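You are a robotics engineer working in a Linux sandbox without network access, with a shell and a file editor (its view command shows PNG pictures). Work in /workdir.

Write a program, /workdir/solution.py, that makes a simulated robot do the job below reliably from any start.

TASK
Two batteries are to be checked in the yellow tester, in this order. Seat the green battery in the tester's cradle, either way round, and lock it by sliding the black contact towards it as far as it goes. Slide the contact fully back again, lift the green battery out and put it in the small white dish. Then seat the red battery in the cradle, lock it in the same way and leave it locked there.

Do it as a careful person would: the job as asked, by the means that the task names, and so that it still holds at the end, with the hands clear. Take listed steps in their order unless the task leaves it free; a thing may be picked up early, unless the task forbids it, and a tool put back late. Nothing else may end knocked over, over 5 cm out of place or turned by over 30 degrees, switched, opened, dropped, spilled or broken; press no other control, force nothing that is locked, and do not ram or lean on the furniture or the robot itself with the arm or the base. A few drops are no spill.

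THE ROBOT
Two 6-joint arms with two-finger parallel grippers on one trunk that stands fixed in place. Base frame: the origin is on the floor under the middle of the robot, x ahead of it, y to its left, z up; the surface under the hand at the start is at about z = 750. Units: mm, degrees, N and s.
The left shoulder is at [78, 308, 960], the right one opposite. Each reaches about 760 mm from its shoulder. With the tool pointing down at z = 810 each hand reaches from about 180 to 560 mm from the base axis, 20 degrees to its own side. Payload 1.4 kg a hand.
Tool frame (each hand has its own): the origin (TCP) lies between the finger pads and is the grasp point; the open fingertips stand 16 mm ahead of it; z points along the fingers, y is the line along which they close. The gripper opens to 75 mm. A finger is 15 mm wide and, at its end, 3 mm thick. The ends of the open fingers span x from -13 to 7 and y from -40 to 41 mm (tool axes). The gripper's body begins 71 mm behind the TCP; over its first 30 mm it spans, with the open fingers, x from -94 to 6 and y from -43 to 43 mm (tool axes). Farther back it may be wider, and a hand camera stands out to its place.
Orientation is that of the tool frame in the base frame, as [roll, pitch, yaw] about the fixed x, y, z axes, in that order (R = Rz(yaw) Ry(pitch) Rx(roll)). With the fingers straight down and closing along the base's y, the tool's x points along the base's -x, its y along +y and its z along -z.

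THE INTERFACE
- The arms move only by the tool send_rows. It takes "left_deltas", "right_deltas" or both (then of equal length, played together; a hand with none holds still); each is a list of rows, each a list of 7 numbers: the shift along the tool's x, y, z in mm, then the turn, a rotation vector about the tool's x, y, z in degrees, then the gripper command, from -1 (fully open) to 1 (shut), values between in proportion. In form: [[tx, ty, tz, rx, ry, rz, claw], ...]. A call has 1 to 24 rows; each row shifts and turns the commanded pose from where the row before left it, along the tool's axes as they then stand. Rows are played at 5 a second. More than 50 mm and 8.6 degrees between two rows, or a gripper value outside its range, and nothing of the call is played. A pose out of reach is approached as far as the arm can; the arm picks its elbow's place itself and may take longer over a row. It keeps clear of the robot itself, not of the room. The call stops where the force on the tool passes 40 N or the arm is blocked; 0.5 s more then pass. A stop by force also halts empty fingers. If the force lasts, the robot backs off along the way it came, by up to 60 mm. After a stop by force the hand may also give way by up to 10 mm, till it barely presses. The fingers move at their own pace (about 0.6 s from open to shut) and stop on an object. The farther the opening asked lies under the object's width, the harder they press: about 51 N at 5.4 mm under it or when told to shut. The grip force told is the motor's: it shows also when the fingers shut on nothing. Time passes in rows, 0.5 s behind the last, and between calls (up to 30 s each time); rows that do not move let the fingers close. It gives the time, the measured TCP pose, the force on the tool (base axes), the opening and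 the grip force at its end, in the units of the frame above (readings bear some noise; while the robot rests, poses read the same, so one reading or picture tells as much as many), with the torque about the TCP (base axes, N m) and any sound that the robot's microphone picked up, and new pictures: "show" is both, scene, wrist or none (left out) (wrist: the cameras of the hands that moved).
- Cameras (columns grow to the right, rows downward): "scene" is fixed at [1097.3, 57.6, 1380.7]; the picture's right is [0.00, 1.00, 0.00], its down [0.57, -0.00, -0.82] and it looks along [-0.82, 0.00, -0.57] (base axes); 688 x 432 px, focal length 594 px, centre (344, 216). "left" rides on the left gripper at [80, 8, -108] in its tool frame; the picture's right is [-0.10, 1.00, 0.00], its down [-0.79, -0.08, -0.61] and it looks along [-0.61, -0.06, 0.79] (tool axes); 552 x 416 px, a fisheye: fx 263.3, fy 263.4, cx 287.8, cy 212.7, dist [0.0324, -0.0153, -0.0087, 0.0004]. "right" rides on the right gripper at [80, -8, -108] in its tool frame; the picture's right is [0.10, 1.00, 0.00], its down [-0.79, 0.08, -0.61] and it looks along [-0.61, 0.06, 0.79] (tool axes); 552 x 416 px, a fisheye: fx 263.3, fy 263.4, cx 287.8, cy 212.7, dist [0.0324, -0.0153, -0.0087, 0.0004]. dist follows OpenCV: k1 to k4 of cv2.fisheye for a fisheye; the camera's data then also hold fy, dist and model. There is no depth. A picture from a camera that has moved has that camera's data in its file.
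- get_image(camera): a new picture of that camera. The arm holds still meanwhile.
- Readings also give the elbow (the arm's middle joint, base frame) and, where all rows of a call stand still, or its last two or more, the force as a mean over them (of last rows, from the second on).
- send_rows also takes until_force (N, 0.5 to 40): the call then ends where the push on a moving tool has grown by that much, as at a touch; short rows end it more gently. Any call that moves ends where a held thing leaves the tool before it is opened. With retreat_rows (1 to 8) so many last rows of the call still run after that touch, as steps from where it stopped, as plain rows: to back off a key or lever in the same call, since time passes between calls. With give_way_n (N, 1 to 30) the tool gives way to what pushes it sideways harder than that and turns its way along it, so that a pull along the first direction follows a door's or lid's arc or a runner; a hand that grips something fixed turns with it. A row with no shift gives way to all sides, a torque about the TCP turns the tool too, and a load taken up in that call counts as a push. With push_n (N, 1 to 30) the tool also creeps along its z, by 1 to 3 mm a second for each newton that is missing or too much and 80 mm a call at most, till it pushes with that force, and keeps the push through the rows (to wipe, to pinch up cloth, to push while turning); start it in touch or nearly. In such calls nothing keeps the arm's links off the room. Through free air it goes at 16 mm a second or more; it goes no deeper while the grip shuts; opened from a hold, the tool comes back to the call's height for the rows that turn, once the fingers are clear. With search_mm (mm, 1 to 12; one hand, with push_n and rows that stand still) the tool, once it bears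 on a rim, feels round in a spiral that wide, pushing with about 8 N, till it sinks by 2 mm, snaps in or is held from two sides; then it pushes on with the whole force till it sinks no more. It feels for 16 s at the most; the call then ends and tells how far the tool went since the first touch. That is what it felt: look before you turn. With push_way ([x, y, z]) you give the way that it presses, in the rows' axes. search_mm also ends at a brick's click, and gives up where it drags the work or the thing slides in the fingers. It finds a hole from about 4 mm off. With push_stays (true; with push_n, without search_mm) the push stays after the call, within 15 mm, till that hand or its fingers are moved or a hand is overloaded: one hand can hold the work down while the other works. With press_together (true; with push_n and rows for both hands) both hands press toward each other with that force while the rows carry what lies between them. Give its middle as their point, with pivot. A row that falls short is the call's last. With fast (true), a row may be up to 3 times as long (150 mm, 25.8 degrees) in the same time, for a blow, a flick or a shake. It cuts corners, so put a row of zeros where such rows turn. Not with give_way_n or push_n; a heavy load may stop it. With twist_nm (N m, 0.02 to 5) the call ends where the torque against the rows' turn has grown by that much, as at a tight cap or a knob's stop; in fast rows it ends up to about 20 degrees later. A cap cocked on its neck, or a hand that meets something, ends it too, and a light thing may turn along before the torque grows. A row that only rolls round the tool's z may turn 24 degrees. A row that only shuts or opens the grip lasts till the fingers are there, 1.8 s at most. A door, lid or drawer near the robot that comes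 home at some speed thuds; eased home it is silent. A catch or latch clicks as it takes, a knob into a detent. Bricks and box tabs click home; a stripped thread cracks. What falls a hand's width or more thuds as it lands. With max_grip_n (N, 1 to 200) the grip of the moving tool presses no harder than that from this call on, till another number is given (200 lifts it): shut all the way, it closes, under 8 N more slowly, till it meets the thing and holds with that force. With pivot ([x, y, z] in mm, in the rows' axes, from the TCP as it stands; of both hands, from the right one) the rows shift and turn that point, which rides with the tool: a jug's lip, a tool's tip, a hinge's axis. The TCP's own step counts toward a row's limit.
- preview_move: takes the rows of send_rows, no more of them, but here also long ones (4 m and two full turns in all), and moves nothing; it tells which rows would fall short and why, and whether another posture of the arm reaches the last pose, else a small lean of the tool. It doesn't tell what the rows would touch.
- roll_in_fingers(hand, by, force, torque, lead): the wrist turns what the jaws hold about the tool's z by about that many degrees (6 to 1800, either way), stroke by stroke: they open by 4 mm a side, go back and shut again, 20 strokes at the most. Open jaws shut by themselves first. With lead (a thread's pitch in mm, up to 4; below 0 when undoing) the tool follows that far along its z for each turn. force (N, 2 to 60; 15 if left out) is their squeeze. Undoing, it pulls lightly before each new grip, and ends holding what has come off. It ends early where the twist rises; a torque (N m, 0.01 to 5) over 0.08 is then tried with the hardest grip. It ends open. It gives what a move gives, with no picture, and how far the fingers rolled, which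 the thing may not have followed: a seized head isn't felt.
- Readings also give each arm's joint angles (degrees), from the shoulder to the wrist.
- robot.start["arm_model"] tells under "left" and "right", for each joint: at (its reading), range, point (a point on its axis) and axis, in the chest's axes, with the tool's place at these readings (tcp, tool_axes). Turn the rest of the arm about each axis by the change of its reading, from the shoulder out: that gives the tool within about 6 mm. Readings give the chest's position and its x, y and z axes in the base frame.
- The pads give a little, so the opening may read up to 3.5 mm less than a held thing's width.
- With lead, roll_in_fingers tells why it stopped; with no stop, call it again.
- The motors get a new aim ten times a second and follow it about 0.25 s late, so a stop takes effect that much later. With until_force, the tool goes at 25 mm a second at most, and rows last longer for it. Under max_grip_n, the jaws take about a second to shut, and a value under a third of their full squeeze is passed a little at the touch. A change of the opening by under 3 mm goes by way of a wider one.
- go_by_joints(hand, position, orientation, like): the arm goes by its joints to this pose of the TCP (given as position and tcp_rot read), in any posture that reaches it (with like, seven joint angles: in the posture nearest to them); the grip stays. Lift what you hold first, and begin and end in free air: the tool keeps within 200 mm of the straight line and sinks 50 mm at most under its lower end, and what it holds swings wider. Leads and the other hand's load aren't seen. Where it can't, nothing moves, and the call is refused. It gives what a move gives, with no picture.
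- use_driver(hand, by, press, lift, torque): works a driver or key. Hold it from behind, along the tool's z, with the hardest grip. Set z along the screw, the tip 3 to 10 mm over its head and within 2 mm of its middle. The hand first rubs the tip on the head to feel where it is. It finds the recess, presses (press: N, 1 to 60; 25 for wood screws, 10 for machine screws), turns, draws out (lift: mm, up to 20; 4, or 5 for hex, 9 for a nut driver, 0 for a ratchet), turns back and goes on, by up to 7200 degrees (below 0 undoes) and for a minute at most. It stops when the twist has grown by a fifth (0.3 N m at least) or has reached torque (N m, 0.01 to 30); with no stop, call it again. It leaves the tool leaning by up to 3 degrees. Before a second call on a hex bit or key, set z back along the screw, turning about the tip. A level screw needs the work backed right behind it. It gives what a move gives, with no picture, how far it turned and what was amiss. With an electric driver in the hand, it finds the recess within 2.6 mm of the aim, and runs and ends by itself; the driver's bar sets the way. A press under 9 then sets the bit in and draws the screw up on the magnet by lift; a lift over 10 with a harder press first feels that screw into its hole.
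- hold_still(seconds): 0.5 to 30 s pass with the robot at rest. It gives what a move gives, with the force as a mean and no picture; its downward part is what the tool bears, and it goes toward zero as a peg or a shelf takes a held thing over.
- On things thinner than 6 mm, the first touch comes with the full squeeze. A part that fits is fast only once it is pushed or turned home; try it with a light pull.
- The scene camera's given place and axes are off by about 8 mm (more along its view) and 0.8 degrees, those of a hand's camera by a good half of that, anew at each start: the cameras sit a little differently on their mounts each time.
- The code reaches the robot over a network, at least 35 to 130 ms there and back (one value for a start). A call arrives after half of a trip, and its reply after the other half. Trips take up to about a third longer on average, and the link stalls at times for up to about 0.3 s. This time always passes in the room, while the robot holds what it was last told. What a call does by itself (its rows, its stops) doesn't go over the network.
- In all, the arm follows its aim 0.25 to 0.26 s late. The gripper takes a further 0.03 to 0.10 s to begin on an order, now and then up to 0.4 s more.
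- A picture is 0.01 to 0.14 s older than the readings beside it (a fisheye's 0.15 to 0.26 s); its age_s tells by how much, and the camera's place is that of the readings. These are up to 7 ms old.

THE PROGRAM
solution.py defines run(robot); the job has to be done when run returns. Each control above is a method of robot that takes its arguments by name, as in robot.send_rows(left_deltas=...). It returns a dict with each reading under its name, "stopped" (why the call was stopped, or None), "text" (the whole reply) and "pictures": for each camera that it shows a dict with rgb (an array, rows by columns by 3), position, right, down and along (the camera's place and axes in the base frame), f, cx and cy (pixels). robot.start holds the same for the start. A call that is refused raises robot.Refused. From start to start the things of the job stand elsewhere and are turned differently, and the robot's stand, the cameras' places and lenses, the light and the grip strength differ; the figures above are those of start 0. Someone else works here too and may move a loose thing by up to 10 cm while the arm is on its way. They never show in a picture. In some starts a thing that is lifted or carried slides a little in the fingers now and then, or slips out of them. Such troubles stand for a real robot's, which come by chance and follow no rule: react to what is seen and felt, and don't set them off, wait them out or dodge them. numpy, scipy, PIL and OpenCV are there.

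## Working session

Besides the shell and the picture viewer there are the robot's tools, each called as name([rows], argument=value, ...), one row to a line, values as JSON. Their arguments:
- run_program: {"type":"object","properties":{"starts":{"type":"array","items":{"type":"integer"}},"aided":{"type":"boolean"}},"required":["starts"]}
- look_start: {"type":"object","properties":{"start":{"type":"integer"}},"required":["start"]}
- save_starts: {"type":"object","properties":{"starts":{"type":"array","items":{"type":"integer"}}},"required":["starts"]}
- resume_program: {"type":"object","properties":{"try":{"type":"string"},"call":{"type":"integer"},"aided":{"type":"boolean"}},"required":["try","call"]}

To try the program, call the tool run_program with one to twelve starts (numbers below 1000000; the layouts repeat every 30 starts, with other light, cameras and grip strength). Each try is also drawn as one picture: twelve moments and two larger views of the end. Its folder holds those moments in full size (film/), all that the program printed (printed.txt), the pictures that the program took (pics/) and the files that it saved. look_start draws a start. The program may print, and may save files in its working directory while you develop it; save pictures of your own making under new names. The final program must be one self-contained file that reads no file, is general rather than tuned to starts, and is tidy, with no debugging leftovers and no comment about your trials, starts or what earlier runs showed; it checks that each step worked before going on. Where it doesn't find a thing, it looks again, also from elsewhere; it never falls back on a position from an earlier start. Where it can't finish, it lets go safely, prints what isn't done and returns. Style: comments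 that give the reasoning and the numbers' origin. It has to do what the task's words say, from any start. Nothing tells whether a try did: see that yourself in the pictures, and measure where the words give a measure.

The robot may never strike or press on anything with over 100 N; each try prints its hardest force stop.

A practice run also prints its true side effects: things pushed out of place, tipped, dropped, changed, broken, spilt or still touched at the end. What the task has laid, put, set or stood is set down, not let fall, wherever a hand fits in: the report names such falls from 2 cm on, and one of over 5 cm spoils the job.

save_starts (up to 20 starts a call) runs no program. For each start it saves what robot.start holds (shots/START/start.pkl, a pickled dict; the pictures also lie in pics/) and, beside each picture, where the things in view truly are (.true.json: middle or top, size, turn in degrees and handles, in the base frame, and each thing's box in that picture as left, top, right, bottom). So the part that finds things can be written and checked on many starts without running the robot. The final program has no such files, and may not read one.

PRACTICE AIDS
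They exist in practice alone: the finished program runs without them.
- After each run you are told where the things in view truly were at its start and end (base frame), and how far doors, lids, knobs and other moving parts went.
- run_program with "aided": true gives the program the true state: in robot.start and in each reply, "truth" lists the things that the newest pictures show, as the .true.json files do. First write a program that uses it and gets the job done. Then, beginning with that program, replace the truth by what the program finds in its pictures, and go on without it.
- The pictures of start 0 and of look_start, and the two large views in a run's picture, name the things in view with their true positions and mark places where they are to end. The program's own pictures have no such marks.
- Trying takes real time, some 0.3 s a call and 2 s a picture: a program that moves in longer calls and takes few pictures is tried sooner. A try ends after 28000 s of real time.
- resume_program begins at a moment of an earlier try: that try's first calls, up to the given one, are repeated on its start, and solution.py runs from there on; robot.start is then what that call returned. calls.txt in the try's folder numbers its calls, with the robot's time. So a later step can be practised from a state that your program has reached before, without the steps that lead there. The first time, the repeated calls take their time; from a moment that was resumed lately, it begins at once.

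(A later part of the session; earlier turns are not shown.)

```bash
cd /workdir && cat src/a_head.py src/b_vision.py
```

```text
"""Check two batteries in the yellow tester.

The scene camera finds the things roughly. The arms' readings are off by millimetres and
degrees, so everything fine is done with the hand cameras: each is calibrated against its own
fingers, and the tester, whose shape is known, tells where the hand truly is. Heights are
settled by a light touch. Every step is checked in a picture before the next one begins.

Units are mm and degrees. A pose is a pair (position, rotation matrix).
"""
from collections import namedtuple
from itertools import product

import cv2
import numpy as np
from scipy.ndimage import gaussian_filter, map_coordinates
from scipy.optimize import least_squares
from scipy.spatial.transform import Rotation

X, Y, Z = np.eye(3)
BENCH_Z = 750.0

# Tester, in its own frame: the origin is the middle of the cradle's floor, y runs from the
# sliding contact to the fixed one, z is up. Sizes are measured from close pictures.
SLAB = np.array([[-21, -60.5, -14.5], [49, 54.5, 0]])
SLAB_BEVEL = 3.3
DISPLAY = np.array([[24.6, -1.9, 0], [41.3, -1.9, 0], [41.3, 43.9, 0], [24.6, 43.9, 0]])
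SLIDER = np.array([[-7.2, -43.6, 0], [7.2, -33.9, 21.6]])
SLIDER_TRAVEL = 16.0
DECK_Z = BENCH_Z + 14
RAIL_HEIGHT = 4.5

# AA cell: x runs from its middle towards the silver cap; the coloured sleeve covers the rest.
CELL_RADIUS = 7.25
CELL_ENDS = np.array([[-25.25, 0, 0], [25.25, 0, 0]])
SLEEVE = np.array([-24.6, 12.7])

# Dish: the origin is the middle of its underside.
DISH = np.array([[-37.5, -37.5, 0], [37.5, 37.5, 14]])
DISH_FLOOR = 3.5

# The fingertips stand this far ahead of the TCP and are 13 mm wide.
TIP_AHEAD = 16.0
TIP_HALF_WIDTH = 6.5
FULL_OPENING = 75.0
# A finger's outline as its camera sees it (tool axes, y counted from the pad), fitted to
# pictures at several openings: down the back, across the tip and up the pad's far edge.
FINGER = np.array([[7.1, 20.2, -42], [6.7, 7.4, -10.5], [6.6, 2.65, 16.8],
                   [5.4, 0.35, 17.8], [-6.4, -0.1, 15.7], [-34.7, 1.1, -17]])


class Trouble(Exception):
    """Something did not go as planned."""


def unit(v):
    return v / np.linalg.norm(v, axis=-1, keepdims=True)


def turn(rotvec):
    """Rotation matrix of a rotation vector in degrees."""
    return Rotation.from_rotvec(rotvec, degrees=True).as_matrix()


def rotvec_of(rot):
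    return Rotation.from_matrix(rot).as_rotvec(degrees=True)


def heading(v):
    return np.degrees(np.arctan2(v[1], v[0]))


def wrap(angle, period=360.0):
    return (angle + period / 2) % period - period / 2


def upright(yaw):
    return turn(yaw * Z)


def place(pose, points):
    """Points of a thing's own frame in the frame in which the thing has this pose."""
    return pose[0] + np.asarray(points, float) @ pose[1].T


def local(pose, points):
    """The reverse of place."""
    return (points - pose[0]) @ pose[1]


def corners(box):
    return np.array(list(product(*box.T)))


def tool_rotation(yaw, pitch=0.0, roll=0.0):
    """Fingers down, with the camera's side towards yaw.

    Pitch leans the hand to the camera's side, about the line along which the fingers close;
    roll leans it about the axis of a battery that lies between the fingers.
    """
    return upright(yaw) @ turn(roll * X) @ turn(pitch * Y) @ np.diag([1.0, -1.0, -1.0])


# ---------------------------------------------------------------- pictures

class View:
    """A picture with its camera's pose, and what the robot's own hand hides in it."""

    def __init__(self, picture, pose=None):
        self.rgb = gaussian_filter(picture["rgb"].astype(np.float32), (0.6, 0.6, 0))
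        if pose is None:
            axes = np.column_stack([picture["right"], picture["down"], picture["along"]])
            pose = np.array(picture["position"], float), Rotation.from_matrix(axes).as_matrix()
        self.eye, self.rot = pose
        self.focal = np.array([picture["f"], picture.get("fy", picture["f"])])
        self.centre = np.array([picture["cx"], picture["cy"]])
        self.fisheye = picture.get("dist")
        self.clear = np.ones(self.rgb.shape[:2], np.uint8)

    def project(self, points):
        rays = (points - self.eye) @ self.rot
        if self.fisheye is None:
            flat = rays[..., :2] / np.maximum(rays[..., 2:], 1.0)
        else:
            radius = np.maximum(np.linalg.norm(rays[..., :2], axis=-1, keepdims=True), 1e-9)
            angle = np.minimum(np.arctan2(radius, rays[..., 2:]), 1.5)
            bent = angle * np.polyval([*self.fisheye[::-1], 1], angle ** 2)
            flat = rays[..., :2] * bent / radius
        return flat * self.focal + self.centre

    def slid_to(self, point, height):
        """The point at another height that shows at the same pixel."""
        return self.eye + (point - self.eye) * (height - self.eye[2]) / (point[2] - self.eye[2])

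    def hide(self, points):
        """Mark the convex hull of these points, and 2 px around it, as hidden."""
        hull = cv2.convexHull(np.round(self.project(points)).astype(np.int32))
        cv2.fillConvexPoly(self.clear, hull, 0)
        cv2.polylines(self.clear, [hull], True, 0, 5)

    def shows(self, pixels):
        return sample(self.clear, pixels, order=0) > 0

    def colours(self, points):
        """The colours seen at those of the points that are not hidden."""
        pixels = self.project(points)
        pixels = pixels[self.shows(pixels)]
        return np.column_stack([sample(self.rgb[..., k], pixels) for k in range(3)])


def sample(image, pixels, order=1):
    return map_coordinates(image, [pixels[..., 1], pixels[..., 0]], order=order)


def yellowness(rgb):
    return np.minimum(rgb[..., 0], rgb[..., 1]) - rgb[..., 2]


def whiteness(rgb):
    """High on the dish. Glare makes the bench as bright, but leaves it bluish."""
    return 0.5 * rgb.min(axis=-1) - np.ptp(rgb, axis=-1) + np.minimum(rgb[..., 0] - rgb[..., 2], 0) / 2


def darkness(rgb):
    return 255 - rgb.max(axis=-1)


def tint(rgb, colour):
    """About 100 on a sleeve of this colour, 0 on bench, tester, dish and fingers.

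    Ratios are used because the hand shades the battery and the light differs.
    """
    r, g, b = np.moveaxis(rgb, -1, 0)
    if colour == "green":
        lead = (g - np.maximum(r, b)) / (g + 20) - 0.03
    else:
        lead = (r - np.maximum(g, b) - np.maximum(g - b, 0)) / (r + 20) - 0.05
    return 100 * np.clip(lead / 0.3, 0, 1)


# ---------------------------------------------------------------- fitting outlines

# Points on a thing's outline (its own frame) with their tangents, the direction in which the
# picture's value falls, and how each point moves with the thing's one free measure.
Outline = namedtuple("Outline", "points tangents outward free")
Fit = namedtuple("Fit", "position rot measure support seen")


def join(parts):
    return Outline(*(np.vstack(column) for column in zip(*parts)))


def line(start, end, count, outward, trim=0.0, free=0.0):
    tangent = unit(np.subtract(end, start))
    points = np.linspace(start + trim * tangent, end - trim * tangent, count)
    return Outline(points, *(np.broadcast_to(v, points.shape) for v in (tangent, outward, free)))


def box_outline(box, bevel, eye, counts, trim, sign=1.0, free=0.0):
    """Silhouette of a bevelled box: the edges between a face that is seen and one that is not."""
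    low, high = box[0] + bevel, box[1] - bevel
    parts = []
    for axis, count in enumerate(counts):
        i, j = (axis + 1) % 3, (axis + 2) % 3
        for side_i, side_j in ((-1, -1), (-1, 1), (1, -1), (1, 1)):
            side = side_i * np.eye(3)[i] + side_j * np.eye(3)[j]
            start, end = np.where(side > 0, high, low), np.where(side < 0, low, high)
            facing = side * (eye - start) > 0
            if facing[i] != facing[j]:
                normal = unit(np.cross(end - start, start - eye))
                normal *= np.sign(normal @ side)
                parts.append(line(start + bevel * normal, end + bevel * normal, count,
                                  sign * normal, trim, free))
    return join(parts)


def slab_outline(eye, _):
    return box_outline(SLAB, SLAB_BEVEL, eye, (18, 28), 3)


def deck_outline(eye, _):
    """Slab and display: the part of the tester that does not move."""
    parts = [slab_outline(eye, _)]
    for start, end, count in zip(DISPLAY, np.roll(DISPLAY, -1, axis=0), (6, 12, 6, 12)):
        parts.append(line(start, end, count, unit(np.cross(Z, end - start)), 2))
    return join(parts)


def slider_outline(eye, travel):
    return box_outline(SLIDER + travel * Y, 0.6, eye, (8, 4, 5), 1.5, free=Y)


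def finger_outline(opening):
    parts = []
    for side in (-1, 1):
        bends = (FINGER + opening / 2 * Y) * [1, side, 1]
        outwards = (side * Y, side * Y, X, -side * Y, -side * Y)
        for start, end, count, outward in zip(bends, bends[1:], (6, 10, 2, 4, 10), outwards):
            trim = np.linalg.norm(end - start) * (0.4 if count == 2 else 0.15)
            parts.append(line(start, end, count, outward, trim))
    return join(parts)


def sleeve_outline(eye, thinning):
    """The sleeve's two flanks and the visible halves of its rims.

    The glossy flanks mirror their surroundings, so they look thinner than they are by a free
    amount.
    """
    up = unit(eye * [0, 1, 1])
    across = np.cross(X, up)
    parts = []
    for side in (-across, across):
        flank = (CELL_RADIUS - thinning) * side
        parts.append(line(SLEEVE[0] * X + flank, SLEEVE[1] * X + flank, 14, side, 2, -side))
    angle = np.radians(np.linspace(-50, 50, 9))[:, None]
    radial = np.cos(angle) * up + np.sin(angle) * across
    for end in SLEEVE:
        parts.append(Outline(end * X + CELL_RADIUS * radial, np.cross(X, radial),
                             np.tile(np.sign(end) * X, (9, 1)), np.zeros((9, 3))))
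    return join(parts)


def dish_outline(eye, _):
    return box_outline(DISH, 2, eye, (14, 14), 7)


def find_edges(view, image, outline, position, rot, reach, contrast):
    """Look across the projected outline for the steepest fall within reach pixels.

    Gives the edges' pixels, the directions of search, which edges were found and which of the
    outline's points are in sight at all.
    """
    def pixels(shift):
        return view.project((outline.points + shift) @ rot.T + position)

    at = pixels(0)
    along = unit(pixels(0.1 * outline.tangents) - at)
    across = along[:, ::-1] * [1, -1]
    across *= np.sign(np.sum(across * (pixels(0.1 * outline.outward) - at), axis=1))[:, None]
    steps = np.arange(-reach - 2, reach + 2.01, 0.5)
    track = at[:, None] + steps[:, None] * across[:, None]
    profile = np.mean([sample(image, track + k * along[:, None]) for k in (-1, 0, 1)], axis=0)
    clear = view.shows(track)
    fall = (profile[:, :-6] - profile[:, 6:]) * (clear[:, :-6] & clear[:, 6:])
    steps = steps[3:-3]
    # Of two like edges the nearer one is preferred.
    best = np.argmax((fall * (1 - 0.4 * np.abs(steps) / reach))[:, 1:-1], axis=1) + 1
    before, peak, after = (fall[np.arange(len(fall)), best + k] for k in (-1, 0, 1))
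    vertex = 0.5 * (before - after) / np.minimum(before - 2 * peak + after, -1e-6)
    offset = steps[best] + 0.5 * np.clip(vertex, -2, 2)
    seen = view.shows(at)
    return at + offset[:, None] * across, across, seen & (peak > contrast), seen


def fit_outline(view, image, shape, pose, sigma, reaches, contrast, measure=0.0):
    """Move a shape from a guessed pose onto the picture's edges, searching ever less widely.

    sigma is the guess's uncertainty: shifts along and turns about the shape's own axes, then
    its free measure. The result's support is the share of the outline in sight that lies
    within a pixel of an edge.
    """
    sigma = np.maximum(sigma, 1e-3)

    def placed(state):
        change = state * sigma
        return pose[0] + pose[1] @ change[:3], pose[1] @ turn(change[3:6]), measure + change[6]

    state = np.zeros(7)
    for reach in reaches:
        position, rot, size = placed(state)
        outline = shape((view.eye - position) @ rot, size)
        edges, across, found, seen = find_edges(view, image, outline, position, rot, reach, contrast)
        noise = max(0.4, reach / 6)

        def misses(trial):
            new_position, new_rot, new_size = placed(trial)
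            points = (outline.points + (new_size - size) * outline.free) @ new_rot.T + new_position
            return np.sum((view.project(points) - edges) * across, axis=1)[found]

        def cost(trial):
            # Cauchy's loss on the edges, so that wrong ones hardly pull; the guess is Gaussian.
            miss = misses(trial) / noise
            return np.concatenate([np.sign(miss) * np.sqrt(np.log1p(miss ** 2)), trial])

        state = least_squares(cost, state, x_scale=1 / np.maximum(sigma, 1), max_nfev=20).x
    support = np.sum(np.abs(misses(state)) < 1.0) / max(seen.sum(), 1)
    return Fit(*placed(state), support, seen.mean())


# ---------------------------------------------------------------- finding things on the bench

class TopView:
    """A picture redrawn as a plan of the bench at one height, as far as the arms can reach."""

    CORNER = np.array([170.0, -600.0])
    EXTENT = (560, 1200)

    def __init__(self, view, height, scale):
        self.view, self.height, self.scale = view, height, scale
        rows, columns = np.indices([int(size / scale) for size in self.EXTENT])
        pixels = view.project(self.point(np.stack([columns, rows], axis=-1))).astype(np.float32)
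        self.rgb = cv2.remap(view.rgb, pixels, None, cv2.INTER_LINEAR)
        self.clear = cv2.remap(view.clear, pixels, None, cv2.INTER_NEAREST) > 0

    def point(self, cells):
        flat = self.CORNER + np.asarray(cells)[..., ::-1] * self.scale
        return np.concatenate([flat, np.full(flat.shape[:-1] + (1,), self.height)], axis=-1)

    def disc(self, diameter):
        size = int(diameter / self.scale) | 1
        return cv2.getStructuringElement(cv2.MORPH_ELLIPSE, (size, size))

    def patches(self, mask, gap):
        """Each patch, with gaps closed, as its mask, middle, heading, length and width."""
        mask = cv2.morphologyEx((mask & self.clear).astype(np.uint8), cv2.MORPH_CLOSE, self.disc(gap))
        for contour in cv2.findContours(mask, cv2.RETR_EXTERNAL, cv2.CHAIN_APPROX_SIMPLE)[0]:
            if cv2.contourArea(contour) * self.scale ** 2 < 80:
                continue
            frame = self.point(cv2.boxPoints(cv2.minAreaRect(contour)))
            short, long = sorted(np.diff(frame[:3], axis=0), key=np.linalg.norm)
            patch = cv2.drawContours(np.zeros_like(mask), [contour], 0, 1, -1)
            yield patch, frame.mean(axis=0), heading(long), np.linalg.norm(long), np.linalg.norm(short)


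def fit_tester(view, pose, tilt=0.15):
    """The tester's pose, from a guess that is good to 15 mm and to tilt degrees of lean.

    From close by a lean looks much like a shift, so it is left free only in a first look.
    """
    image = yellowness(view.rgb)
    height = 3 + 3 * tilt
    pose = fit_outline(view, image, slab_outline, pose, [12, 12, height, tilt, tilt, 4, 0],
                       (20, 14, 8), 30)[:2]
    fit = fit_outline(view, image, deck_outline, pose, [6, 6, height, tilt, tilt, 3, 0],
                      (8, 4, 2, 2), 30)
    return fit if fit.support > 0.65 and fit.seen > 0.3 else None


def find_tester(view):
    """The yellow slab of the right size; its display tells which way round it stands."""
    top = TopView(view, DECK_Z - 3, 1.5)
    yellow = yellowness(top.rgb) > 0.25 * top.rgb.max(axis=-1) + 10
    fits = []
    for _, middle, yaw, length, width in top.patches(yellow, 6):
        if 80 < length < 160 and 45 < width < 110:
            for rot in (upright(yaw - 90), upright(yaw + 90)):
                origin = middle + 3 * Z - rot @ (SLAB.mean(axis=0) * [1, 1, 0])
                fit = fit_tester(view, (origin, rot), tilt=3.0)
                if fit:
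                    display = view.colours(place(fit, (DISPLAY + DISPLAY.mean(axis=0)) / 2))
                    if len(display) and np.median(yellowness(display) / display.max(axis=1)) < 0.3:
                        fits.append(fit)
    return max(fits, key=lambda fit: fit.support, default=None)


def slider_travel(view, tester):
    """How far the contact stands from its back stop, or None if it does not show clearly."""
    image = darkness(view.rgb)
    fits = [fit_outline(view, image, slider_outline, tester, [0.5, 0.2, 0.3, 0, 0, 0, 6],
                        (8, 4, 2), 30, guess) for guess in (1, 8, 15)]
    fit = max(fits, key=lambda fit: fit.support)
    return fit.measure if fit.support > 0.55 and fit.seen > 0.2 else None


def battery_patches(view, colour, height):
    """Sleeve-sized patches of this colour that lie free, best first, as poses of their middles.

    Knobs and caps of the same colours sit on dark things, and the bins are far larger.
    """
    top = TopView(view, height, 1.5)
    r, _, b = np.moveaxis(top.rgb, -1, 0)
    ground = (b > 1.25 * r + 8) | (top.rgb.min(axis=-1) > 100) | (yellowness(top.rgb) > 0.3 * r + 10)
    found = []
    for patch, middle, yaw, length, width in top.patches(tint(top.rgb, colour) > 22, 16):
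        ring = (cv2.dilate(patch, top.disc(44)) > cv2.dilate(patch, top.disc(14))) & top.clear
        if 22 < length < 65 and 4 < width < 30 and length > 1.3 * width and ring.any():
            score = ground[ring].mean() - abs(length - 42) / 100
            if score > 0.55:
                found.append((score, (middle, upright(yaw))))
    return [pose for _, pose in sorted(found, key=lambda item: -item[0])]


def fit_battery(view, colour, pose, sigma):
    """A battery's pose; sigma is for shifts along, across and up, and for dip and heading."""
    fit = fit_outline(view, tint(view.rgb, colour), sleeve_outline, pose,
                      [*sigma[:3], 0, *sigma[3:], 0.5], (12, 8, 4, 2), 20, 1.0)
    return fit if fit.support > 0.55 and fit.seen > 0.2 else None


def cap_first(view, battery):
    """The battery's pose, turned about the sleeve's middle if the cap is at its other end.

    The cap is grey; beyond the bare end lie the blue bench, the yellow deck or the black contact.
    """
    middle = place(battery, SLEEVE.mean() * X)
    poses = [(middle - SLEEVE.mean() * rot[:, 0], rot) for rot in (battery[1], battery[1] @ upright(180))]

    def silver(pose):
        up = unit(local(pose, view.eye) * [0, 1, 1])
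        rgb = view.colours(place(pose, [(SLEEVE[1] + along) * X + CELL_RADIUS * turn(angle * X) @ up
                                        for along in range(2, 10) for angle in (-25, 0, 25)]))
        if not len(rgb):
            return 0.5
        bright = rgb.max(axis=1)
        return np.mean((1 - np.ptp(rgb, axis=1) / (bright + 10)) * np.clip(bright / 70, 0, 1))

    return max(poses, key=silver)


def fit_dish(view, pose):
    fit = fit_outline(view, whiteness(view.rgb), dish_outline, pose, [8, 8, 3, 0.3, 0.3, 6, 0],
                      (14, 8, 4, 2), 15)
    return fit if fit.support > 0.6 and fit.seen > 0.4 else None


def find_dish(view):
    """The square of the dish's size that is whiter than the bench on all four sides."""
    top = TopView(view, BENCH_Z + 10, 2.0)
    white = whiteness(top.rgb)
    clear = top.clear.astype(np.float32)
    offsets = np.stack(np.mgrid[-34:35, -34:35], axis=-1) * top.scale

    def mean_over(region):
        kernel = (region / region.sum()).astype(np.float32)
        share = cv2.filter2D(clear, -1, kernel)
        return np.where(share > 0.3, cv2.filter2D(white * clear, -1, kernel) / (share + 1e-6), np.nan)

    # A dish is 14 mm deep, so a slanting view smears its outline by some 6 mm either way.
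    best = 20, None
    for yaw in np.arange(0, 90, 7.5):
        contrasts = []
        for side in range(4):
            out, along = np.moveaxis(offsets @ upright(yaw + 90 * side)[:2, :2], -1, 0)
            band = np.abs(along) < 30
            contrasts.append(mean_over(band & (out > 22) & (out < 37))
                             - mean_over(band & (out > 40) & (out < 50)))
        score = np.nan_to_num(0.7 * np.min(contrasts, axis=0) + 0.3 * np.mean(contrasts, axis=0))
        score[np.nan_to_num(np.min(contrasts, axis=0)) < 12] = 0
        row, column = np.unravel_index(score.argmax(), score.shape)
        if score[row, column] > best[0]:
            best = score[row, column], (top.point([column, row]) - 10 * Z, upright(yaw))
    return best[1]
```

```bash
cd /workdir && cat src/c_arm.py && cat dev/log.py mk.sh dev/dump.py dev/off.py dev/tru.py
```

```text
# ---------------------------------------------------------------- the arms

class Chain:
    """An arm's kinematics, from the robot's own model, with the fingertips as its end."""

    def __init__(self, start, side):
        model = start["arm_model"][side]
        chest, axes = np.array(start["chest position"]), np.array(start["chest axes"])
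        self.used = np.linalg.norm(model["axis"], axis=1) > 0.5
        self.home = np.array(model["at"])[self.used]
        self.limits = np.array(model["range"])[self.used]
        self.points = np.array(model["point"])[self.used] @ axes + chest
        self.axes = unit(np.array(model["axis"])[self.used] @ axes)
        self.rot = Rotation.from_matrix((np.array(model["tool_axes"]) @ axes).T).as_matrix()
        self.tip = np.array(model["tcp"]) @ axes + chest + TIP_AHEAD * self.rot[:, 2]

    def forward(self, joints):
        """The fingertips' pose, and the Jacobian per degree with 1 degree counted as 4 mm."""
        rot, shift, points, axes = np.eye(3), np.zeros(3), [], []
        for point, axis, step in zip(self.points, self.axes, turn(self.axes * (joints - self.home)[:, None])):
            points.append(rot @ point + shift)
            axes.append(rot @ axis)
            shift, rot = shift + rot @ (point - step @ point), rot @ step
        tip, axes = rot @ self.tip + shift, np.array(axes)
        return tip, rot @ self.rot, np.vstack([np.radians(np.cross(axes, tip - points)).T, 4 * axes.T])

    def inverse(self, tip, rot, seed, margin=1.0):
        """Joint angles for a pose, at least margin degrees from their ends, or None."""
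        joints = np.array(seed, float)
        for _ in range(40):
            at, turned, jacobian = self.forward(joints)
            miss = np.concatenate([tip - at, 4 * rotvec_of(rot @ turned.T)])
            if np.linalg.norm(miss) < 0.05:
                joints[-1] = wrap(joints[-1])
                inside = (joints > self.limits[:, 0] + margin) & (joints < self.limits[:, 1] - margin)
                return joints if inside.all() else None
            step = np.linalg.solve(jacobian.T @ jacobian + 0.005 * np.eye(6), jacobian.T @ miss)
            joints += step * min(1, 25 / np.abs(step).max())
            joints[2] = np.clip(joints[2], 8, 170)  # keeps the elbow up
        return None


class Arm:
    """Moves the middle between one hand's fingertips to true poses, and looks with that hand."""

    # Friction holds each joint back by about this many degrees behind its command (measured
    # by moving to and fro), so the command is led by as much in the direction of travel.
    SLACK = np.array([0.15, 0.8, 0.45, 0.28, 0.3, 0.33])

    def __init__(self, robot, side):
        self.robot, self.side = robot, side
        self.chain = Chain(robot.start, side)
        # What the readings lack to the truth: a height and a lean, both learnt from the tester.
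        self.error_shift, self.error_rot = np.zeros(3), np.eye(3)
        self.levelled = False
        self.note(robot.start)
        # Joint angles: goal is where the last move was to end, aim the command that led it.
        self.goal = self.aim = self.joints
        self.opening_asked = self.opening
        picture = robot.start["pictures"][side]
        given = View(picture)
        self.given_mount = local(self.pose, given.eye), self.rot.T @ given.rot
        self.mount, self.mount_support = self.given_mount, 0.0
        self.calibrate(picture)

    def note(self, reply):
        self.read_rot = Rotation.from_euler("xyz", reply[f"{self.side}_tcp_rot"], degrees=True).as_matrix()
        self.read_tip = np.array(reply[f"{self.side}_position"]) + TIP_AHEAD * self.read_rot[:, 2]
        self.opening = reply[f"{self.side}_gripper_width"]
        # The pose is read more finely than the joints.
        coarse = np.array(reply[f"{self.side}_joint angles"])[self.chain.used]
        fine = self.chain.inverse(self.read_tip, self.read_rot, coarse, margin=-5)
        self.joints = coarse if fine is None else fine

    @property
    def tip(self):
        return self.read_tip + self.error_shift

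    @property
    def rot(self):
        return self.error_rot @ self.read_rot

    @property
    def pose(self):
        return self.tip, self.rot

    @property
    def sole(self):
        """The height of the fingertips' lowest corner."""
        return self.tip[2] - 0.7 - TIP_HALF_WIDTH * abs(self.rot[2, 0])

    def calibrate(self, picture):
        """Find how the camera sits on the hand from where the fingers show in its picture."""
        view = View(picture, self.given_mount)
        outline = finger_outline(self.opening)
        # The guess turns about the camera, which sits off by some 3.5 mm and 0.3 degrees.
        outline = outline._replace(points=outline.points - TIP_AHEAD * Z - view.eye)
        fit = fit_outline(view, darkness(view.rgb), lambda *_: outline, (view.eye, np.eye(3)),
                          [3.5, 3.5, 3.5, 0.3, 0.3, 0.3, 0], (14, 10, 6, 3, 2, 2), 12)
        if fit.support > self.mount_support:
            self.mount = view.eye + local(fit, view.eye), fit.rot.T @ view.rot
            self.mount_support = fit.support

    def picture(self):
        return self.robot.get_image(camera=self.side)["pictures"][self.side]

    def view(self, picture):
        view = View(picture, (place(self.pose, self.mount[0]), self.rot @ self.mount[1]))
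        # Each finger as two convex pieces, and the gripper's body behind them (tool axes).
        root = np.array([[7, 36, -72], [7, 0, -72], [-75, 0, -66]])
        pieces = [(piece + self.opening / 2 * Y) * [1, side, 1] for side in (-1, 1)
                  for piece in (FINGER[1:], np.vstack([FINGER[[0, 1, 5]], root]))]
        pieces.append([[x, y, -68] for x in (-94, 8) for y in range(-60, 61, 20)]
                      + [[30, -40, -94], [30, 40, -94]])
        for piece in pieces:
            view.hide(place(self.pose, piece - TIP_AHEAD * Z))
        return view

    def level(self, tester):
        """Learn the readings' error from the tester, which stands flat; gives its true pose."""
        lean = turn(np.degrees(np.cross(tester.rot[:, 2], Z)))
        origin = self.tip + lean @ (tester.position - self.tip)
        lift = (DECK_Z - origin[2]) * Z
        self.error_rot, self.error_shift = lean @ self.error_rot, self.error_shift + lift
        self.levelled = True
        return origin + lift, upright(heading(lean @ tester.rot[:, 0]))

    def solve(self, tip, rot, margin=1.0):
        """Joint angles for a true pose, or None."""
        return self.chain.inverse(tip - self.error_shift, self.error_rot.T @ rot, self.joints, margin)

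    def move(self, tip, rot=None, opening=None, pace=25.0):
        """Go straight through free air to a pose, pace mm a row."""
        first, last = self.joints, self.solve(tip, self.rot if rot is None else rot)
        lead = self.glide(first, last, pace, opening)
        # In free air the joints lag by friction alone, which tells where the robot's own
        # command lies and keeps the reckoned one from drifting away from it.
        moved = np.abs(self.joints - first) > 1.0
        likely = np.where(moved, lead, np.clip(self.aim - self.joints, -self.SLACK, self.SLACK))
        self.aim = self.aim + 0.25 * (self.joints + likely - self.aim)

    def push(self, shift, pace=4.0):
        """Shift the last move's goal. What stops the hand is pressed with 0.35 N for each mm."""
        tip, rot, _ = self.chain.forward(self.goal)
        self.glide(self.goal, self.chain.inverse(tip + shift, rot, self.goal), pace)

    def glide(self, first, last, pace, opening=None):
        """Lead the joints from first to last, the fingertips going straight; gives the lead."""
        if last is None:
            raise Trouble(f"the {self.side} hand cannot reach that far")
        start, end = self.chain.forward(first)[0], self.chain.forward(last)[0]
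        count = 2 + int(1.3 * max(np.linalg.norm(end - start) / pace, np.abs(last - first).max() / 5))
        lead = np.clip(self.aim - first, -self.SLACK, self.SLACK)
        self.goal, aims = first, []
        for share in np.arange(1, count + 1) / count:
            share -= 0.05 * np.sin(2 * np.pi * share)  # a soft start and end
            # The joints' own way decides which way round the wrist turns.
            between = first + share * (last - first)
            straight = self.chain.inverse(start + share * (end - start),
                                          self.chain.forward(between)[1], between)
            before, self.goal = self.goal, between if straight is None else straight
            lead = np.clip(lead + 10 * (self.goal - before), -self.SLACK, self.SLACK)
            aims.append(self.goal + lead)
        self.play(aims, opening)
        return lead

    def play(self, aims, opening=None):
        """Send joint commands as rows."""
        if opening is not None:
            self.opening_asked = opening
        claw = float(np.clip(1 - 2 * self.opening_asked / FULL_OPENING, -1, 1))
        rows = [[*row, claw] for start, end in zip([self.aim] + aims, aims)
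                for row in self.rows_between(start, end)]
        self.aim = aims[-1]
        for k in range(0, len(rows), 24):
            reply = self.robot.send_rows(**{f"{self.side}_deltas": rows[k:k + 24]})
            self.note(reply)
            if reply["stopped"] or any("out of reach" in key for key in reply):
                self.goal = self.aim = self.joints
                raise Trouble(f"the {self.side} arm's move ended early: {reply['stopped'] or 'out of reach'}")

    def rows_between(self, start, end):
        """One row from one joint command to the next, or several if that would be too long."""
        (tip, rot, _), (new_tip, new_rot, _) = self.chain.forward(start), self.chain.forward(end)
        shift = (new_tip - tip - TIP_AHEAD * (new_rot - rot)[:, 2]) @ rot
        twist = rotvec_of(rot.T @ new_rot)
        if np.linalg.norm(shift) < 45 and np.linalg.norm(twist) < 8:
            return [shift.tolist() + twist.tolist()]
        middle = (start + end) / 2
        return self.rows_between(start, middle) + self.rows_between(middle, end)

    def settle(self, tip, rot, opening=None, pace=8.0):
        """Move to a pose and, if friction left the hand beside it, nudge it the rest."""
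        for _ in range(3):
            self.move(tip, rot, opening, pace)
            if np.linalg.norm((tip - self.tip) * [1, 1, 0.6]) < 2.0:
                return
            pace = 1.5

    def touch(self, point, rot):
        """Go down through a point until the hand is held up, then stop pressing."""
        self.glide(self.joints, self.solve(point - 8 * Z, rot), 4.0)
        for _ in range(4):
            # In free air the hand ends within 2.5 mm of its goal.
            if self.read_tip[2] - self.chain.forward(self.goal)[0][2] > 4.5:
                break
            self.push(-6 * Z)
        self.ease()

    def ease(self):
        """Take the push off whatever is touched, by commanding the joints to where they are."""
        self.play([(self.aim + self.joints) / 2, self.joints])
        self.goal = self.aim

    def set_opening(self, opening):
        self.play([self.aim] * 3, opening)




import pickle, traceback, time
np.set_printoptions(precision=1, suppress=True, linewidth=200)
class Log:
    def __init__(s,robot):
        s.r=robot; s.start=robot.start; s.Refused=robot.Refused; s.log=[('start',{},robot.start)]; s.state={}; s.job=None
    def __getattr__(s,n):
        f=getattr(s.r,n)
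        def g(**k):
            o=f(**k); s.log.append((n,k,o))
            if n=='get_image' and s.job:
                j=s.job;s.state[len(s.log)-1]=dict(known={a:(None if b is None else tuple(b[:2])) for a,b in j.known.items()},held=j.held,colour=j.colour,contact=j.contact,arms={a.side:(a.error_shift.copy(),a.error_rot.copy(),a.mount) for a in j.arms})
            return o
        return g
    def save(s):
        pickle.dump(s.log,open('log.pkl','wb'));pickle.dump(s.state,open('state.pkl','wb'));open('trace.txt','w').write('\n'.join(TR)+'\n')
TR=[];RB=[None]
def tr(*a): TR.append(f'{len(RB[0].log)-1:3d} '+' '.join(str(round(float(x),2)) if isinstance(x,(float,np.floating)) else str(x) for x in a))
_print=print
def print(*a): _print(f'[{len(RB[0].log)-1}]',*a); tr('>>>>',*a)
_glide=Arm.glide
def glide(s,first,last,pace,opening=None):
    try: return _glide(s,first,last,pace,opening)
    finally:
        if last is not None:
            t,r,_=s.chain.forward(last);o=RB[0].log[-1][2]
            tr('   ',s.side[0],'to',t+s.error_shift,'err',s.read_tip-t,'rot',rotvec_of(s.read_rot@r.T),'w',s.opening,'t',o.get('time_s'),{k:v for k,v in o.items() if 'sound' in k or 'hear' in k} or '')
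Arm.glide=glide
def wrapfit(name):
    f=globals()[name]
    def g(*a,**k):
        r=f(*a,**k)
        if isinstance(r,Fit): tr(name,r.position,'yaw',round(heading(r.rot[:,0]),1),'dip',round(pitch_of(r.rot),1),'sup',r.support,'seen',r.seen)
        elif name=='posture': pass
        else: tr(name,r if r is None or np.isscalar(r) else [x[0] for x in r] if isinstance(r,list) else (r[0],round(heading(r[1][:,0]))))
        return r
    globals()[name]=g
for _n in ('fit_tester','fit_battery','fit_dish','slider_travel','find_dish','battery_patches','cap_first'): wrapfit(_n)
def wrapm(name):
    f=getattr(Job,name)
    def g(s,*a,**k):
        RB[0].job=s
        if not name.startswith('see') and name!='travel': tr('==',name,[x for x in a if isinstance(x,(str,int,float))])
        r=f(s,*a,**k)
        if name=='see_tester': tr('  tip in T',local(s.known['tester'],s.arm.tip),'err',s.arm.error_shift[2],rotvec_of(s.arm.error_rot))
        if name=='see_held': tr('  held',s.held[0],s.held[1][:,0].round(2).tolist())
        if name=='travel': a=s.arm;tr('  posture yaw',round(heading(a.rot[:,0])),'pitch',round(pitch_of(a.rot)),'roll',round(np.degrees(a.rot[2,1])),'q',a.joints.round())
        return r
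    setattr(Job,name,g)
for _n in ('seat','slide','put_in_dish','pick_up','grip_battery','release','recover','see_tester','see_held','travel'): wrapm(_n)
_run=run
def run(robot):
    robot=RB[0]=Log(robot)
    try: _run(robot)
    except Exception: _print(traceback.format_exc())
    finally: robot.save()
cat src/a_head.py src/b_vision.py src/c_arm.py src/d_job.py > /tmp/final.py
if [ "$1" = final ]; then cp /tmp/final.py solution.py; else cat /tmp/final.py dev/log.py > solution.py; fi
python -c "import ast;ast.parse(open('solution.py').read())"
import sys,pickle,os,cv2,numpy as np
run=sys.argv[1];log=pickle.load(open(f'runs/{run}/log.pkl','rb'))
out=sys.argv[2];cols=int(sys.argv[3]);sc=float(sys.argv[4]);ims=[]
for k in map(int,sys.argv[5:]):
    for c,p in log[k][2].get('pictures',{}).items():
        im=cv2.resize(p['rgb'][...,::-1],(int(552*sc),int(416*sc)),interpolation=cv2.INTER_CUBIC if sc>1 else cv2.INTER_AREA)
        cv2.putText(im,f'{k}',(4,16),0,0.6,(0,255,255),2);ims.append(im)
while len(ims)%cols: ims.append(ims[0]*0)
cv2.imwrite(out,np.vstack([np.hstack(ims[i:i+cols]) for i in range(0,len(ims),cols)]))
import sys,pickle,types
exec(open('src/a_head.py').read()+open('src/b_vision.py').read()+open('src/c_arm.py').read())
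np.set_printoptions(precision=1,suppress=True,linewidth=220)
def load(run):
    log=pickle.load(open(f'runs/{run}/log.pkl','rb'));rb=types.SimpleNamespace(start=log[0][2])
    arms={s:Arm(rb,s) for s in ('left','right')}
    def at(k):
        (side,pic),=log[k][2]['pictures'].items();a=arms[side]
        j=k
        while side+'_position' not in log[j][2]: j-=1
        a.note(log[j][2]);return a,pic
    return log,arms,at
def crop(v,pic,centre,r=50,s=4,marks=(),img=None):
    c=v.project(centre);x0,y0=int(c[0]-r),int(c[1]-r)
    src=pic['rgb'][...,::-1] if img is None else np.repeat(np.clip(img,0,255).astype(np.uint8)[...,None],3,2)
    M=np.array([[s,0,-s*x0],[0,s,-s*y0]],float)
    im=cv2.warpAffine(np.ascontiguousarray(src),M,(2*r*s,2*r*s),flags=cv2.INTER_CUBIC)
    for pts,col in marks:
        for p in v.project(pts): cv2.circle(im,tuple(np.round((p-[x0,y0])*s).astype(int)),1,col,-1)
    return im
def sheet(ims,cols,out='/tmp/m.png'):
    ims=list(ims)
    while len(ims)%cols: ims.append(ims[0]*0)
    cv2.imwrite(out,np.vstack([np.hstack(ims[i:i+cols]) for i in range(0,len(ims),cols)]))
import sys,pickle,numpy as np
for run in sys.argv[1:]:
    log=pickle.load(open(f'runs/{run}/log.pkl','rb'));last={};out=[]
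    for k,(n,a,o) in enumerate(log):
        T=o.get('truth') or []
        for t in T:
            if t['name'] in('tester cradle','white weighing dish'):
                p=np.array([*(t.get('centre') or t['top']),t['yaw']],float)
                if t['name'] not in last or np.abs(p-last[t['name']]).max()>2.5:
                    out.append(f"{k}:{t['name'].split()[-1]}{p.astype(int).tolist()}");last[t['name']]=p
            if t['name']=='aa battery' and t['centre'][0]<620 and k==0: out.append(f"0:b{t['centre']}")
    print(run,*out)
```

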